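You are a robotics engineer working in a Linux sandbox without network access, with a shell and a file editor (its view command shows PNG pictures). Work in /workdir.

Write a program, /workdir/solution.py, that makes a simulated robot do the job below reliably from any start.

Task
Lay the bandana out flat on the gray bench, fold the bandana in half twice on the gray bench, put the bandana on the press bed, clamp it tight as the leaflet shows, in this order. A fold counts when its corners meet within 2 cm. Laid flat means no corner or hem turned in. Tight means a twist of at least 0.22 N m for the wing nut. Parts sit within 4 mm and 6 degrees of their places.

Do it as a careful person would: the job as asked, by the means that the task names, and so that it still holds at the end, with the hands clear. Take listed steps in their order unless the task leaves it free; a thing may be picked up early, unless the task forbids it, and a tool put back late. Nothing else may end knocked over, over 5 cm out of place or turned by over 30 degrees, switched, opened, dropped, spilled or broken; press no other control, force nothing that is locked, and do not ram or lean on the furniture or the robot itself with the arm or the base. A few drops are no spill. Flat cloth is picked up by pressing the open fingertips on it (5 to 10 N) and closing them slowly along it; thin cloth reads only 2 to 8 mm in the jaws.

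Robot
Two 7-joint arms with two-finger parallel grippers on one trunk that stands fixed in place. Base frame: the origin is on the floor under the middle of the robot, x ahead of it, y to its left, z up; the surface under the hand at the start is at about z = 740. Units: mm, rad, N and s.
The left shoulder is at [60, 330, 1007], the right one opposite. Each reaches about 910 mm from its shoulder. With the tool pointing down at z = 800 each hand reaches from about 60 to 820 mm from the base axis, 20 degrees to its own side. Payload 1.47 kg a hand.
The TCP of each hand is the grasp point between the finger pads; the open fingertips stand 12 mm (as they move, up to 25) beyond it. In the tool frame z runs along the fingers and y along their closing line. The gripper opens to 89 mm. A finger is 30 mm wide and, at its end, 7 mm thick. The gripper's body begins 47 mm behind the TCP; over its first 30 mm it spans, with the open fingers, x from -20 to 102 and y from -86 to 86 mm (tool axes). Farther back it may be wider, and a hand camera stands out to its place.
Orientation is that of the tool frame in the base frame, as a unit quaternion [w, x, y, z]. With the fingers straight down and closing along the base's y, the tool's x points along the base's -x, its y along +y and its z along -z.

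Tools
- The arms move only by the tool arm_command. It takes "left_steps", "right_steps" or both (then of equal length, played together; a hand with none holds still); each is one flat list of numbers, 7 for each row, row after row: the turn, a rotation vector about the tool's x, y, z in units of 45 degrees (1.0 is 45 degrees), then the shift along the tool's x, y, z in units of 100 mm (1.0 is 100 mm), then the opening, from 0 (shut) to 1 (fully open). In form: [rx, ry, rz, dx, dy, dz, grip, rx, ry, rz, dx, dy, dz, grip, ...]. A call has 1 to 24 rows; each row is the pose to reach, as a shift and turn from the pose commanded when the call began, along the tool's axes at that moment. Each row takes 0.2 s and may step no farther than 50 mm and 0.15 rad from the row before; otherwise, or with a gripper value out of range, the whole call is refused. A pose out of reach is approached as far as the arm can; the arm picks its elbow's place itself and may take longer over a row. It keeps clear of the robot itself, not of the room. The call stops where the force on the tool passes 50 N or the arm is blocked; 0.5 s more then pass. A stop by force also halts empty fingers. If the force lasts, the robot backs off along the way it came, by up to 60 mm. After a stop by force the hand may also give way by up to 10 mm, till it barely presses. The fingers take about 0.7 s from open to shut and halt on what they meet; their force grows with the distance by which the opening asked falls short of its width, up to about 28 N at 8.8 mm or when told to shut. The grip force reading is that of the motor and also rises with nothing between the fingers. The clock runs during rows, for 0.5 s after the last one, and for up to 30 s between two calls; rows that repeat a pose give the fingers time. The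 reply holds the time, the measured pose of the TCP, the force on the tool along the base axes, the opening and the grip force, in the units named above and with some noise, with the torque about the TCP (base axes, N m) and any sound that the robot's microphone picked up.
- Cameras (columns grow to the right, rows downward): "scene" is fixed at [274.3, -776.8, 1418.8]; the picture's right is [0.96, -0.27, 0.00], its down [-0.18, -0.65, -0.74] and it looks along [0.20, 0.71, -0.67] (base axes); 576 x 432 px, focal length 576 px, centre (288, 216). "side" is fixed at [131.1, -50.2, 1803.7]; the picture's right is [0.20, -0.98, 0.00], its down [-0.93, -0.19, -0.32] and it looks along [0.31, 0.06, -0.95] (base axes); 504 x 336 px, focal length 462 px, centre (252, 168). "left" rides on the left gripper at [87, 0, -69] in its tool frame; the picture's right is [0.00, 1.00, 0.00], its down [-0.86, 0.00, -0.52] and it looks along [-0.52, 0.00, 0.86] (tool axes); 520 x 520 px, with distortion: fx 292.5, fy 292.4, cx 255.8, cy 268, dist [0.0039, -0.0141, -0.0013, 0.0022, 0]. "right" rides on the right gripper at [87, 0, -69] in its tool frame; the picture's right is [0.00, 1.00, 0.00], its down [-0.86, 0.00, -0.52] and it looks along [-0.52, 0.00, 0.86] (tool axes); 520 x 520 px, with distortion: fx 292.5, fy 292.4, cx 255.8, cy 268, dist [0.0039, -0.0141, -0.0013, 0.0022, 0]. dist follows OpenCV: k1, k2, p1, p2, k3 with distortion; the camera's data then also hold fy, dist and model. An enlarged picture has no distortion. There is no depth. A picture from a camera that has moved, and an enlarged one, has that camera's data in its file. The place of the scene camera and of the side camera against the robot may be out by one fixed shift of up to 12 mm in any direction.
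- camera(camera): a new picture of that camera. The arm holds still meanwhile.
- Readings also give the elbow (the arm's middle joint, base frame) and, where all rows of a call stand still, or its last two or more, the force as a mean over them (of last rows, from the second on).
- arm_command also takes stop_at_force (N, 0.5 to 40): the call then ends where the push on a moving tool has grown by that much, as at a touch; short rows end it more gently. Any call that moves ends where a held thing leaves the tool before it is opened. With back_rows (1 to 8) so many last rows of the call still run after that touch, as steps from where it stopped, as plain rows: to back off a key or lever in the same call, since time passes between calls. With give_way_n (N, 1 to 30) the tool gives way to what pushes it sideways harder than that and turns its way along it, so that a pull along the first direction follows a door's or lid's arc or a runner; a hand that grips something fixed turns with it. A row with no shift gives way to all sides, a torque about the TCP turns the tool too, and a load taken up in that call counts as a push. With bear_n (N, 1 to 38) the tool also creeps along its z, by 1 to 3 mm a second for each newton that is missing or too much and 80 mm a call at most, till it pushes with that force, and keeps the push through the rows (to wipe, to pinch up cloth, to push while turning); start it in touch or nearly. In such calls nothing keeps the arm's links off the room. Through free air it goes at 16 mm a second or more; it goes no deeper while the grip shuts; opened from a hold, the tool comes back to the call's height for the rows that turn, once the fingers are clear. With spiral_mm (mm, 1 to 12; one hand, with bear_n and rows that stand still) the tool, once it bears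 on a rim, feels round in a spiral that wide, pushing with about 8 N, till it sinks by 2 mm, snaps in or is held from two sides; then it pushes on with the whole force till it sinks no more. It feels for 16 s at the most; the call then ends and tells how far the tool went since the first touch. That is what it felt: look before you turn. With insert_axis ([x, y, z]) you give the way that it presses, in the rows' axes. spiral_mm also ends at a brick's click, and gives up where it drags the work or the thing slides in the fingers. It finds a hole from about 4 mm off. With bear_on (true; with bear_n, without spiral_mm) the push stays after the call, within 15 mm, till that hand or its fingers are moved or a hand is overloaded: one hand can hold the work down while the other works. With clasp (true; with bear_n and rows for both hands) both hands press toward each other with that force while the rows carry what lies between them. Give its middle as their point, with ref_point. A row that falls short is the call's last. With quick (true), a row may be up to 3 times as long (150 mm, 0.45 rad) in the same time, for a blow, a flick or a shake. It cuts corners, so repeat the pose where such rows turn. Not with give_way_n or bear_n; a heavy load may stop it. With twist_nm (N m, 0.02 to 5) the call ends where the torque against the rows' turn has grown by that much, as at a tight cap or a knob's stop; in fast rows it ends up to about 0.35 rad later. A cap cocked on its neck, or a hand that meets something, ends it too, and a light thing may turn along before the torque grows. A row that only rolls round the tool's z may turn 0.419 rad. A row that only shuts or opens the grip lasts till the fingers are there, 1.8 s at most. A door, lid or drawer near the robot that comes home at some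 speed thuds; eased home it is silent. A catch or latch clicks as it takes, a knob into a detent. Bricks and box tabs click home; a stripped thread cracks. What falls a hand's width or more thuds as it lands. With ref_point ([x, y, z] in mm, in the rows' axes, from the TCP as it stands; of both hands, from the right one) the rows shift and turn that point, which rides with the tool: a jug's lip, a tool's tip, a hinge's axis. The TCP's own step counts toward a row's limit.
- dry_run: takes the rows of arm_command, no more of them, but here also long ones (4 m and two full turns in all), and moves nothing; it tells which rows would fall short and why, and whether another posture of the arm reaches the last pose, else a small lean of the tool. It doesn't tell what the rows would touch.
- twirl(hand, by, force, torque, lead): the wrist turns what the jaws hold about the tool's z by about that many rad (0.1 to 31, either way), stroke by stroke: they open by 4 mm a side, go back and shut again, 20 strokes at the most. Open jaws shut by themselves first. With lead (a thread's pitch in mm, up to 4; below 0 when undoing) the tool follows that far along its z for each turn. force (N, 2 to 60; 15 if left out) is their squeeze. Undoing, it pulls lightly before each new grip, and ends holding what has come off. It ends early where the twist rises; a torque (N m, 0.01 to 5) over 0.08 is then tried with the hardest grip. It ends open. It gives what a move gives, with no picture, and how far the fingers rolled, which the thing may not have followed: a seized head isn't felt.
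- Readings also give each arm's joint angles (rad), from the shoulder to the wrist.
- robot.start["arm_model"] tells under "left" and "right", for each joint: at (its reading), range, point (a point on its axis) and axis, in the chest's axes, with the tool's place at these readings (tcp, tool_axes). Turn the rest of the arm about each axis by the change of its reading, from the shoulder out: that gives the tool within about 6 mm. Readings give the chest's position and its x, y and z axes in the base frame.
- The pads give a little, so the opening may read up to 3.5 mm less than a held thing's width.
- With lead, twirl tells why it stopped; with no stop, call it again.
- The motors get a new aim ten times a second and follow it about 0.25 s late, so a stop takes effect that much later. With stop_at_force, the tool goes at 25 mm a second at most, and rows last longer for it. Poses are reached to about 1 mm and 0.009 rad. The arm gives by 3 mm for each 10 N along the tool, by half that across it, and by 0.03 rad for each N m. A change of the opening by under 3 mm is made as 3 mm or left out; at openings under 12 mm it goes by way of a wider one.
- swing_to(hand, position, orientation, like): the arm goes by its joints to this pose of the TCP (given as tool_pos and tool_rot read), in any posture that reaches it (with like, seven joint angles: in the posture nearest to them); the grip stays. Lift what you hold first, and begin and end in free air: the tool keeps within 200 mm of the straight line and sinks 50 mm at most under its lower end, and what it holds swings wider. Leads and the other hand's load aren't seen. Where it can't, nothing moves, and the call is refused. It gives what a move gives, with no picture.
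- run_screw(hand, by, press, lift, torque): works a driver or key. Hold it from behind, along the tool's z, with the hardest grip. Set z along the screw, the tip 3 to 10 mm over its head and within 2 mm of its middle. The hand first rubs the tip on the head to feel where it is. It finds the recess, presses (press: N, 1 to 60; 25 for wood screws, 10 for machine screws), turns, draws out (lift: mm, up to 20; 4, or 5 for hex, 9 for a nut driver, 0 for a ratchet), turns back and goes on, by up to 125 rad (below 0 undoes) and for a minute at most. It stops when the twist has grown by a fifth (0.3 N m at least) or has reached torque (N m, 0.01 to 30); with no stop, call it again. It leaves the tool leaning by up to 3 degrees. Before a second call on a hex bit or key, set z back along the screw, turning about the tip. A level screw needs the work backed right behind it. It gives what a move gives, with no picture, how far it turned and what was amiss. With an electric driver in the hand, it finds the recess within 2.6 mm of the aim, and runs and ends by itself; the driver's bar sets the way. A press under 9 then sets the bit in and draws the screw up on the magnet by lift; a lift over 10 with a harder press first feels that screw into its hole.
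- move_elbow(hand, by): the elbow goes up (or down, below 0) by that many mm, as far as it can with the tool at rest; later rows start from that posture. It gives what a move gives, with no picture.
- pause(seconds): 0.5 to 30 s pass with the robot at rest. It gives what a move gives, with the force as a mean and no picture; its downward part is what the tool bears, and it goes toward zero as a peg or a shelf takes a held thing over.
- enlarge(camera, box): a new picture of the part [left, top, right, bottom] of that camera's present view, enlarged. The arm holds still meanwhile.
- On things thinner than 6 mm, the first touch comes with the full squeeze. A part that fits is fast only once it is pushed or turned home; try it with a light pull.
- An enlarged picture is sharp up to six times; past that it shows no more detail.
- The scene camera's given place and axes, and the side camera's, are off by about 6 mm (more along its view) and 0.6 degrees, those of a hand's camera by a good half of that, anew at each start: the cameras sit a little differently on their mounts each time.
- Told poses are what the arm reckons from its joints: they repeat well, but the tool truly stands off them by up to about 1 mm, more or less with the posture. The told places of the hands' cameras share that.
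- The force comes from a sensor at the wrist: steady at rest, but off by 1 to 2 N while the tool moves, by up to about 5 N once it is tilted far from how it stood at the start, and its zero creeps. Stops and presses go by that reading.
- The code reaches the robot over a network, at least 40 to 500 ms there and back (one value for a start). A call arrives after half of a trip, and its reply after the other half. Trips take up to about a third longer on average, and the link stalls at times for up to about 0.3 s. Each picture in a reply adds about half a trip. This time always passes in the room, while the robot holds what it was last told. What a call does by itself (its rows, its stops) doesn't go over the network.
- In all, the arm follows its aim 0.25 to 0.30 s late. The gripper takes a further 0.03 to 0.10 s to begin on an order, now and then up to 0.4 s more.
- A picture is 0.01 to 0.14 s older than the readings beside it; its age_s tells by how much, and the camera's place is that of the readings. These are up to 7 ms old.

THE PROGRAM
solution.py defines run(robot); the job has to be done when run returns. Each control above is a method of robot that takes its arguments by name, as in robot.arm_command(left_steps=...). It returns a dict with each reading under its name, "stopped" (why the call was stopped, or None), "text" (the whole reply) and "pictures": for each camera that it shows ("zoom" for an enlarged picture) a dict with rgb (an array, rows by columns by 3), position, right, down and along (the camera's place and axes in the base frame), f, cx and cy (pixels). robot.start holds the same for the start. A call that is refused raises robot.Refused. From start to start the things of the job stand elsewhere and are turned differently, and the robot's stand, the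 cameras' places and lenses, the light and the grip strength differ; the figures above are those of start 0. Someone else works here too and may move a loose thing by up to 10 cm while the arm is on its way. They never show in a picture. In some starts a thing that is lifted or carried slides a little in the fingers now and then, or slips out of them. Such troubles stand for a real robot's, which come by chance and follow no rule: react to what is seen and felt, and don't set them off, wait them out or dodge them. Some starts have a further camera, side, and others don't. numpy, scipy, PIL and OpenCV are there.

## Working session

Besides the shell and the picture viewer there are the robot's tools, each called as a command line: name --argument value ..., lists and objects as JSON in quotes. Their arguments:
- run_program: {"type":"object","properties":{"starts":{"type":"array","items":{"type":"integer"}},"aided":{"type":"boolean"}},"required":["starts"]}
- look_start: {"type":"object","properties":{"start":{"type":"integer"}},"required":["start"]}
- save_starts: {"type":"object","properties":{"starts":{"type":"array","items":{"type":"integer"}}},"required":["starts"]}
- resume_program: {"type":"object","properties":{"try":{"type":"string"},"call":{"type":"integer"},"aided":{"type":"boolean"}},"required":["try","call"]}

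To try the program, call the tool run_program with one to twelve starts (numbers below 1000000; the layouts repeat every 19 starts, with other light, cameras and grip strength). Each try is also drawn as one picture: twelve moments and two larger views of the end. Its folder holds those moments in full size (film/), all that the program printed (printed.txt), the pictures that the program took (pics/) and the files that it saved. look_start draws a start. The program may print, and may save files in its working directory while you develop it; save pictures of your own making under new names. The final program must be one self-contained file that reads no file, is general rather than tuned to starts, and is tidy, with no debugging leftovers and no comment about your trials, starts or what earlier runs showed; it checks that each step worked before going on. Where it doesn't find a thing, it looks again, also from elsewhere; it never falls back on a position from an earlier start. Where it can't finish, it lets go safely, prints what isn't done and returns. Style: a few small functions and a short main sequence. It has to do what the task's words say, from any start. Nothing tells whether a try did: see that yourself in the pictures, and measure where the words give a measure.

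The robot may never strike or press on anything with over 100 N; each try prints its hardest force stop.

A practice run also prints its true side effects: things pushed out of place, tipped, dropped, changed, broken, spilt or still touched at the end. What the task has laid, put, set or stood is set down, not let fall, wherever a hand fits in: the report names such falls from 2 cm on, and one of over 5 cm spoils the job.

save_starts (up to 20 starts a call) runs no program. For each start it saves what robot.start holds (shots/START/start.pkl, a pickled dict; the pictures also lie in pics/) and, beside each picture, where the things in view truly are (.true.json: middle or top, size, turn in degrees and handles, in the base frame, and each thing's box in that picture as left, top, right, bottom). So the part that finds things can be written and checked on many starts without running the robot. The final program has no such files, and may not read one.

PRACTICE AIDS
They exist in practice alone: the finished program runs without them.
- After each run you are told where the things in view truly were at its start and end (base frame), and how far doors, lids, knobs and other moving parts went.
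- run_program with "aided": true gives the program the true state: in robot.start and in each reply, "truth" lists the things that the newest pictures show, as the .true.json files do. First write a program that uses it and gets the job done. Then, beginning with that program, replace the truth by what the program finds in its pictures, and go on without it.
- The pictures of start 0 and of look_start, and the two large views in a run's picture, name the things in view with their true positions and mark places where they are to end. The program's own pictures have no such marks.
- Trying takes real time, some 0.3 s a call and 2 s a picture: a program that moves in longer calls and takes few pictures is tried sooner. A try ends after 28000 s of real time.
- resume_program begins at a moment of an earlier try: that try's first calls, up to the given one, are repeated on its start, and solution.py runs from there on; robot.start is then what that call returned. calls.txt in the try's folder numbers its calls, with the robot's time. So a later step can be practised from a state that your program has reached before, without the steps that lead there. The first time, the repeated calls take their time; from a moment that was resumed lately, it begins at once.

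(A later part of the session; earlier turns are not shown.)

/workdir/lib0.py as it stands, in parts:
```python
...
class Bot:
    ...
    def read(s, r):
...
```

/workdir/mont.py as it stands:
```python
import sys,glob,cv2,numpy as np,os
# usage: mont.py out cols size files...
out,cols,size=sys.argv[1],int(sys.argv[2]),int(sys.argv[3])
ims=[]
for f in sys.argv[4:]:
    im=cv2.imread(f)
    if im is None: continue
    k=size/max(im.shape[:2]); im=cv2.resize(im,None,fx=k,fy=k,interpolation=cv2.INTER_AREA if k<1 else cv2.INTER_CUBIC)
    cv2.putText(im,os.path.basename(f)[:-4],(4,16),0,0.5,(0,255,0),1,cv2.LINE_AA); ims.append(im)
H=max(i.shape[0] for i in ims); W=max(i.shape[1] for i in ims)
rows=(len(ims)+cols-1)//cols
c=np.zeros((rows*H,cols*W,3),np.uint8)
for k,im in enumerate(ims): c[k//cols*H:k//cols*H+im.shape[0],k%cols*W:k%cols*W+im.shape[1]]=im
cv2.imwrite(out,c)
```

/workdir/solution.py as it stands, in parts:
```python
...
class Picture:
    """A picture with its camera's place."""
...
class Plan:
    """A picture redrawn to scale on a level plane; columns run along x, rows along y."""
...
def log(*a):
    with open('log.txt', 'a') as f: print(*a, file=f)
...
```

View /workdir/v/a.png

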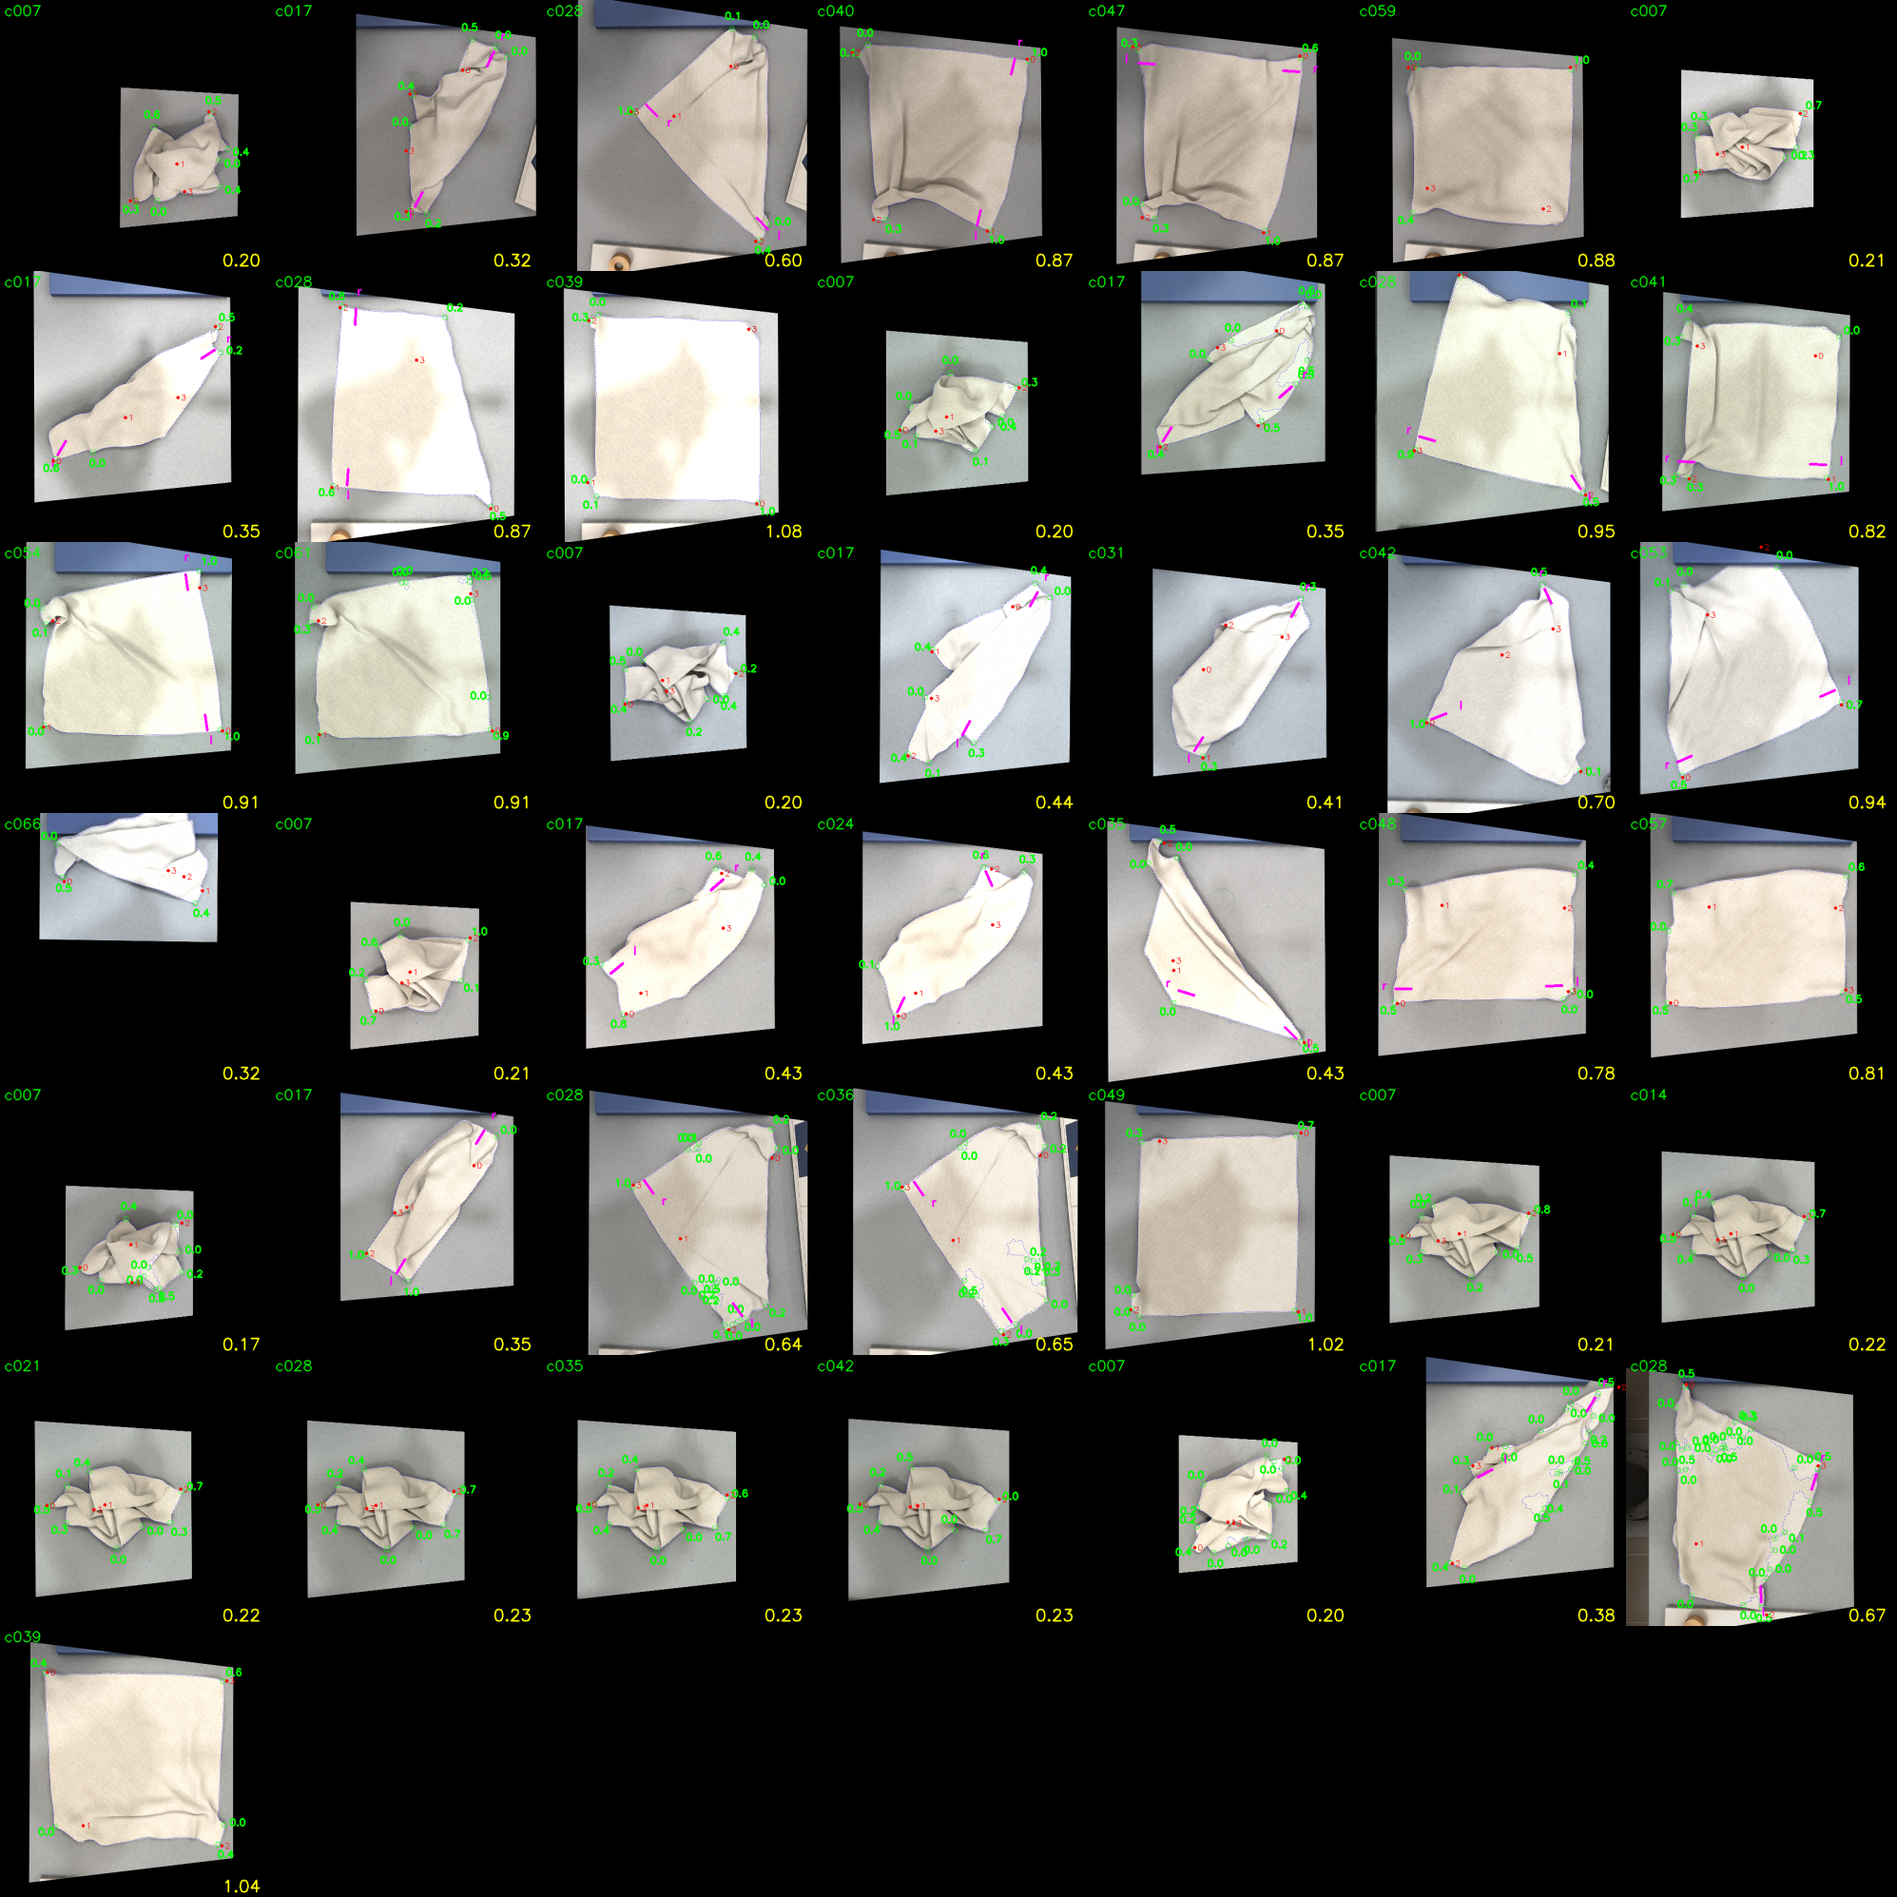

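```bash
cd /workdir && for s in 9 0 6 7 2; do echo start $s; grep -h -B1 "bear_n" runs/009_start$s/log.txt | grep -v "^--" | sed 's/ q\[[^]]*\]//g; s/ T[-0-9.]*//g; s/stopped in row.*/STOP/; s/arm_c//; s/{.*}//' | cut -c1-150 | head -10; done; tail -9 runs/009_start4/log.txt | sed 's/ q\[[^]]*\]//g; s/ T[-0-9.]*//g' | cut -c1-220; python3 mont.py v/a.png 3 640 runs/009_start7/p028.png runs/009_start11/p028.png runs/009_start9/p042.png runs/009_start1/p039.png runs/009_start7/p049.png runs/009_start11/p039.png
```

```text
start 9
9  18.7 41s  l[481.2, 129.3, 768.1] F[-0.5, 0.0, 1.7] w39.9 STOP
10  22.0 61s  l[481.1, 129.3, 768.1] F[0.0, -0.5, 6.1] w0.0 
16  32.5 91s  l[487.5, 133.3, 768.3] F[-1.0, -0.5, 2.7] w39.7 
17  36.3 108s  l[488.1, 132.8, 768.3] F[-0.2, -1.0, 5.0] w0.0 
23  47.1 135s  l[493.0, 136.5, 768.2] F[-1.0, -0.1, 4.3] w39.9 
24  50.9 154s  l[492.8, 135.6, 768.4] F[-0.3, -0.8, 4.8] w0.0 
30  61.5 180s  l[495.3, 140.5, 768.1] F[-1.0, 0.2, 4.6] w39.9 
31  64.2 194s  l[496.2, 139.7, 768.2] F[-1.8, 0.0, 7.9] w0.0 
37  74.9 219s  l[497.5, 144.7, 768.0] F[-1.0, 0.5, 2.5] w39.9 
38  78.7 236s  l[498.7, 144.5, 768.0] F[0.0, -1.4, 5.4] w0.0 
start 0
9  20.3 39s  l[443.3, 79.6, 767.0] F[0.0, 0.1, 1.2] w40.4 
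10  24.4 64s  l[444.8, 79.2, 767.4] F[-1.0, 0.1, 7.5] w2.4 
19  50.7 173s  l[452.6, 97.5, 766.8] F[0.1, 0.1, 2.0] w36.4 r[584.5, -161.7, 767.0] F[0.3, 0.6, 1.6] w36.0 
20  54.5 200s  l[452.7, 96.6, 767.2] F[-0.2, -0.9, 5.4] w2.4 r[587.3, -161.8, 768.2] F[0.7, 0.0, 6.5] w8.4 
30  83.8 314s  l[585.8, 141.5, 766.4] F[0.2, -0.1, 2.4] w36.4 r[382.0, -68.3, 766.5] F[0.3, 0.1, 0.1] w35.6 
31  96.8 374s  l[586.4, 141.5, 766.8] F[0.3, 0.4, 5.6] w6.0 r[382.9, -66.9, 765.7] F[0.0, 0.1, 5.8] w2.0 
42  127.0 462s  l[486.3, 131.1, 766.4] F[0.3, 0.3, 1.5] w36.0 r[549.1, -148.1, 765.8] F[0.1, -0.1, 0.7] w35.6 
43  135.5 493s  l[487.2, 130.1, 766.0] F[1.0, 0.5, 4.9] w0.0 r[549.9, -146.8, 766.1] F[-0.2, -0.6, 7.4] w6.0 
50  154.2 525s  l[295.8, -152.9, 766.9] F[0.1, 0.6, 2.5] w36.4 r[562.1, -139.1, 765.9] F[0.4, -0.1, 0.6] w35.6 
51  164.9 563s  l[296.3, -154.2, 766.9] F[0.8, 0.5, 5.6] w1.6 r[563.7, -138.3, 766.0] F[0.5, 0.7, 5.9] w1.6 
start 6
9  16.9 33s  l[525.0, 70.0, 766.4] F[-0.2, -0.2, 2.4] w40.2 
10  25.0 76s  l[525.4, 70.3, 767.5] F[0.2, 0.1, 6.8] w8.4 
19  46.4 173s  l[317.7, 107.8, 766.1] F[0.0, 0.0, 1.3] w35.7 r[504.5, -47.1, 767.5] F[-0.3, 0.3, 1.0] w36.0 
20  54.6 216s  l[318.8, 106.5, 766.3] F[0.4, 0.4, 5.9] w2.4 r[504.5, -46.6, 766.5] F[0.3, 0.1, 5.1] w0.0 
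26  68.4 249s  l[341.9, 174.0, 766.1] F[0.1, 0.3, 0.8] w36.0 r[504.1, -58.3, 766.2] F[0.1, -0.2, 0.9] w35.7 
27  78.0 290s  l[343.0, 173.0, 766.1] F[0.1, 1.1, 6.3] w2.1 r[504.6, -57.2, 766.4] F[-0.9, 0.0, 5.5] w2.1 
38  112.1 398s  l[561.7, 226.0, 765.8] F[0.1, 0.5, 0.8] w36.4 r[369.0, 152.4, 766.4] F[0.0, 0.0, 2.6] w35.7 
39  119.9 436s  l[562.3, 225.2, 766.5] F[0.5, -0.6, 4.5] w2.1 r[369.6, 153.3, 766.7] F[-0.1, -0.3, 7.2] w5.9 
51  157.1 544s  l[547.7, 139.9, 766.3] F[0.0, 0.2, 0.1] w36.0 r[268.4, 144.9, 766.1] F[-0.1, 0.6, 0.1] w35.7 
52  160.6 556s  l[549.0, 138.3, 766.1] F[0.1, -0.4, 5.2] w2.1 r[269.0, 145.6, 765.2] F[-0.3, -0.5, 5.9] w0.0 
start 7
9  18.3 31s  l[388.4, 158.6, 766.5] F[-0.1, 0.0, 0.3] w40.5 
10  22.0 48s  l[390.5, 157.5, 765.7] F[-0.7, 0.4, 7.9] w2.4 
19  45.6 137s  l[458.5, 161.6, 766.2] F[0.1, 0.2, 0.6] w36.0 r[604.7, -76.9, 768.6] F[0.0, -0.4, 3.7] w36.4 
20  54.3 177s  l[459.8, 161.5, 766.2] F[0.5, -0.4, 4.9] w2.4 r[605.5, -76.3, 768.5] F[-0.2, -0.6, 5.8] w5.6 
31  84.9 286s  l[580.0, 241.3, 766.1] F[0.5, 0.2, 0.6] w36.4 r[415.3, 15.5, 765.9] F[0.3, -0.4, 0.8] w35.6 
32  93.2 315s  l[581.1, 241.8, 765.8] F[-0.3, 0.5, 5.0] w2.0 r[415.4, 16.5, 765.5] F[-0.3, 0.6, 5.3] w0.0 
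39  110.5 342s  l[577.4, 251.8, 766.6] F[0.1, 0.4, 0.0] w36.4 r[414.4, 17.6, 766.2] F[0.6, -0.1, -0.1] w35.6 
40  114.0 354s  l[578.7, 252.0, 765.7] F[0.5, -0.5, 4.5] w2.0 r[415.9, 19.0, 766.0] F[0.9, 0.2, 6.1] w1.5 
start 2
9  17.1 32s  l[398.5, 145.0, 766.4] F[0.0, 0.3, 0.1] w40.5 
10  20.1 50s  l[400.0, 144.5, 766.2] F[-0.4, 0.9, 7.2] w2.0 
19  41.9 145s  l[370.7, 168.6, 766.0] F[0.1, 0.1, 0.1] w35.6 r[588.8, 91.5, 766.7] F[0.1, -0.1, 0.3] w36.0 
20  59.1 218s  l[372.3, 167.9, 765.9] F[1.4, 0.6, 5.7] w2.4 r[589.1, 92.0, 766.3] F[0.3, -0.2, 5.1] w2.4 
31  92.3 315s  l[624.6, 258.1, 766.0] F[0.4, -0.3, 0.9] w35.6 r[350.3, 176.7, 766.4] F[-0.1, 0.1, 0.2] w35.6 
32  95.8 330s  l[626.3, 257.5, 765.9] F[-0.8, -0.2, 5.5] w2.0 r[350.5, 178.3, 766.4] F[0.6, 0.8, 5.6] w2.0 
44  130.6 426s  l[571.2, 225.0, 766.1] F[0.4, 0.2, 1.1] w36.0 r[329.0, 219.3, 767.0] F[0.7, 0.2, 3.5] w35.6 
45  137.8 458s  l[571.4, 224.3, 765.7] F[-1.4, -0.2, 7.0] w2.8 r[329.8, 220.2, 767.2] F[0.2, -0.9, 6.7] w4.1 
56  165.1 545s  l[596.5, 200.3, 776.2] F[0.1, 0.1, -0.5] w35.6 r[562.3, -58.7, 782.6] F[0.3, -0.1, 3.5] w36.4 STOP
57  182.1 608s  l[598.4, 199.6, 765.6] F[-0.6, 0.7, 6.0] w0.0 r[560.6, -59.2, 781.8] F[-1.8, -0.4, 6.1] w1.5 
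span 304.6887597303923
60 arm_c 187.3 703s {'quick':rue} l[488.7, 226.6, 1111.3] F[-0.7, -0.9, 0.5] w0.5 r[487.2, -67.1, 1112.7] F[-1.0, 1.6, 0.9] w2.1 
61 arm_c 192.3 735s  l[291.7, 232.0, 767.9] F[-1.0, -1.4, 0.0] w0.5 r[292.3, -77.8, 768.3] F[0.5, 0.3, 1.6] w2.1 
62 arm_c 194.8 746s  l[292.5, 232.5, 895.5] F[-0.7, -1.0, 0.2] w29.6 r[292.8, -77.4, 894.5] F[0.4, 0.6, 0.3] w29.9 
63 arm_c 200.2 754s  l[351.9, 99.1, 1133.5] F[-0.7, -0.6, 0.0] w88.9 r[376.3, -210.4, 972.2] F[0.0, 0.1, 0.1] w88.9 
64 arm_c 201.7 756s  l[360.9, 78.1, 1173.1] F[-0.5, -0.9, 0.1] w88.9 r[390.3, -230.9, 984.9] F[0.3, 0.3, -0.1] w88.9 
65 pic l [[300, -44, 748], [552, -28, 744], [519, -55, 741], [490, -65, 742]] 0.25 804.0
66 pic l [[300, -44, 748], [552, -28, 744], [519, -55, 741], [490, -65, 742]] 0.25 804.0
box 281 176 area 0.318
```

View /workdir/v/a.png

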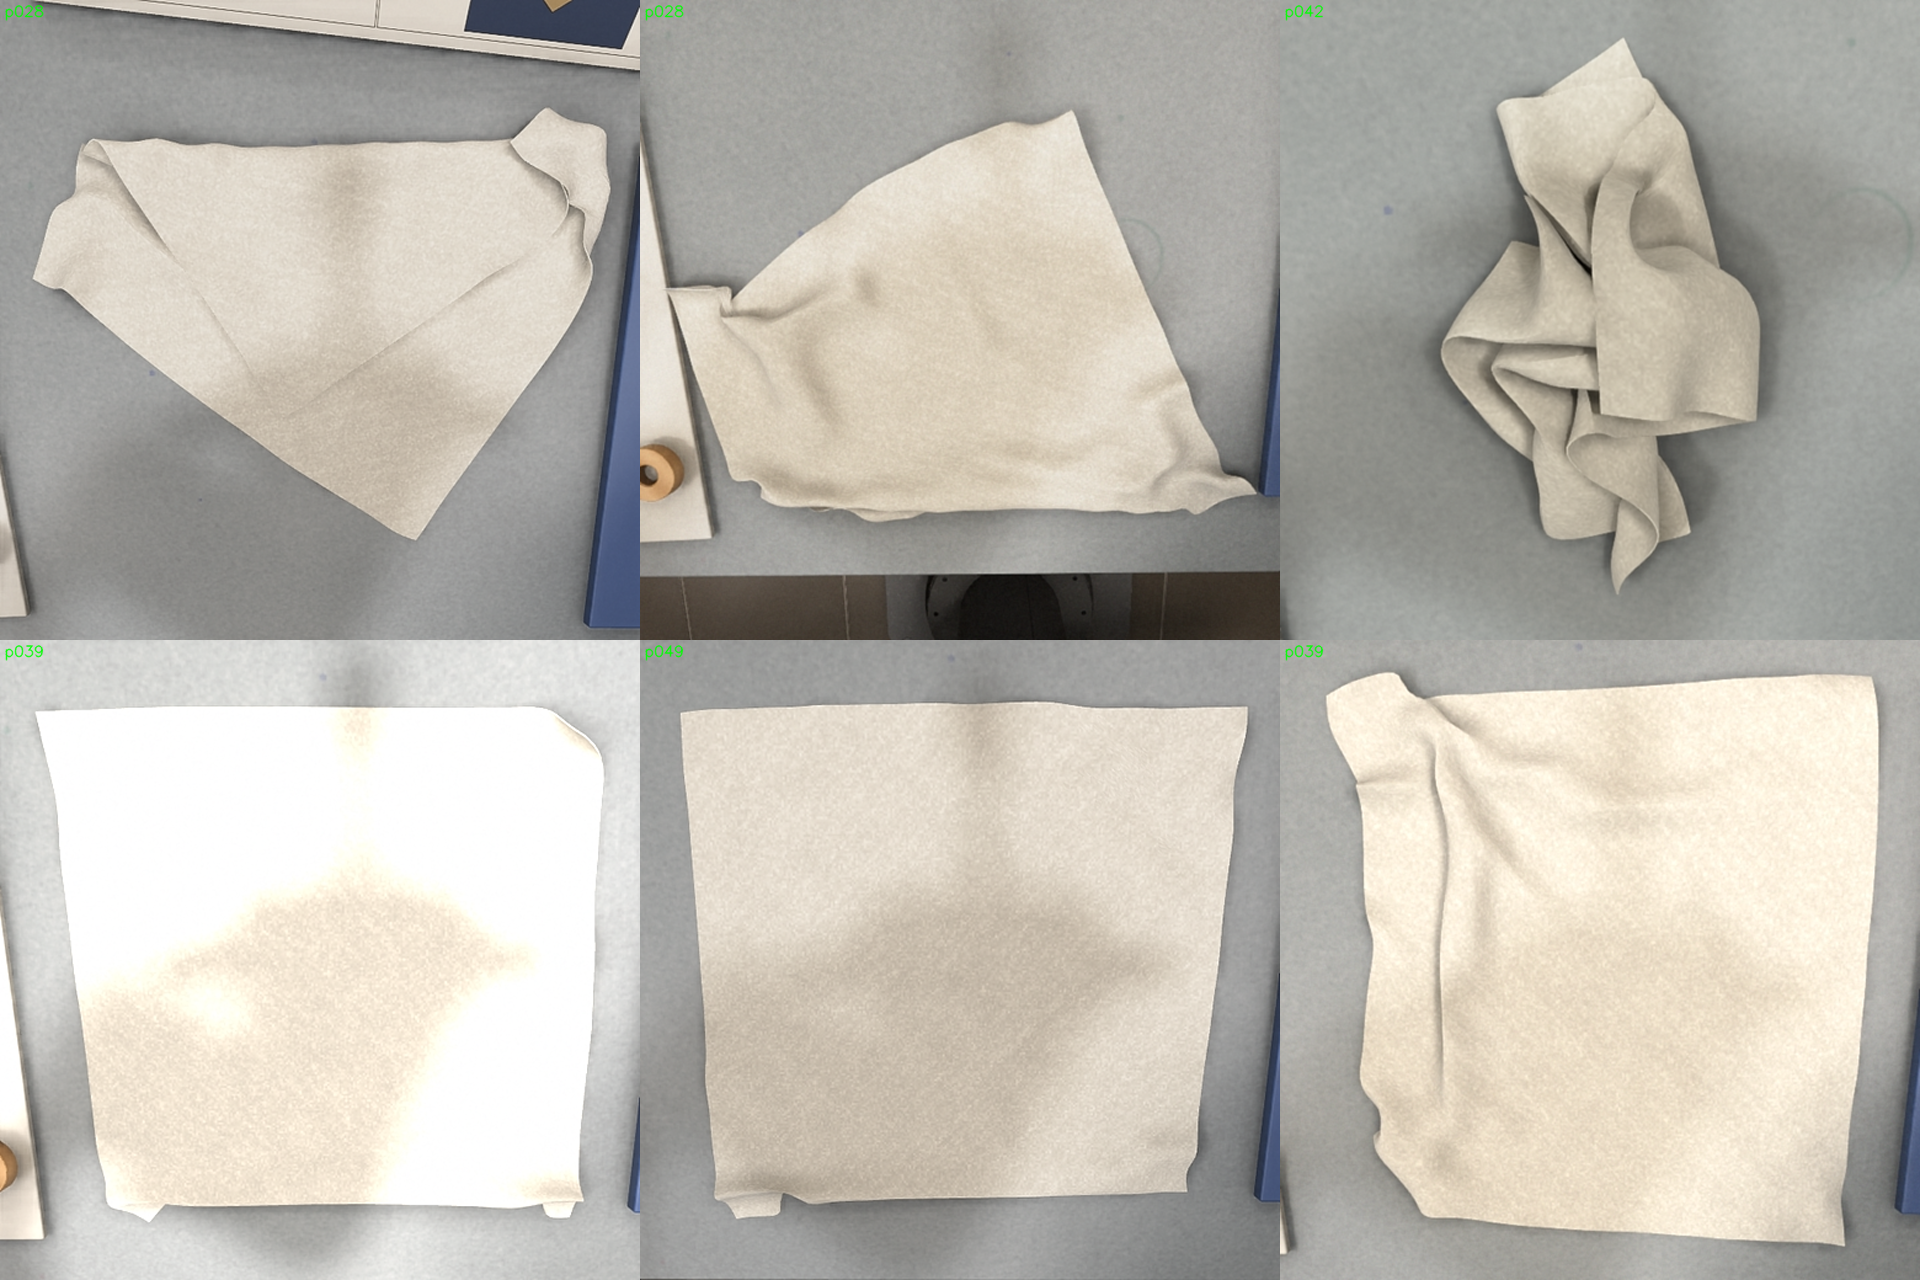

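```bash
cd /workdir && cat > ld.py <<'EOF'
import pickle, cv2, numpy as np, glob, re, os
def load(f):
    meta, truth, kw, _ = pickle.load(open(f[:-4]+'.pkl','rb')); meta['rgb']=cv2.imread(f[:-4]+'.png')[...,::-1].copy(); return meta, truth
def press_of(d):
    return np.array([float(v) for v in re.search(r'press \[(.*?)\]',open(d+'/log.txt').read())[1].split()[:2]])
EOF
cat > t1.py <<'EOF'
exec(open('solution.py').read()); from ld import *
ims=[]
for f in ['009_start7/p028','009_start11/p028','009_start1/p039','009_start2/p017','009_start7/p027','009_start0/p059']:
    m,t=load('runs/'+f+'.png'); pr=press_of('runs/'+f.split('/')[0]); mid=np.array([np.clip(pr[0]-15,430,510),pr[1]+310])
    p=Plan(Picture(m),mid,230)
    w=cv2.GaussianBlur(p.warmth,(0,0),1.5); b=np.percentile(w[p.seen],15)
    a=cv2.applyColorMap(np.uint8(np.clip((w-b+0.05)*1000,0,255)),cv2.COLORMAP_JET); ims.append(a)
cv2.imwrite('v/a.png',np.vstack([np.hstack(ims[:3]),np.hstack(ims[3:])]))
EOF
python3 t1.py
```

```text
(no output)
```

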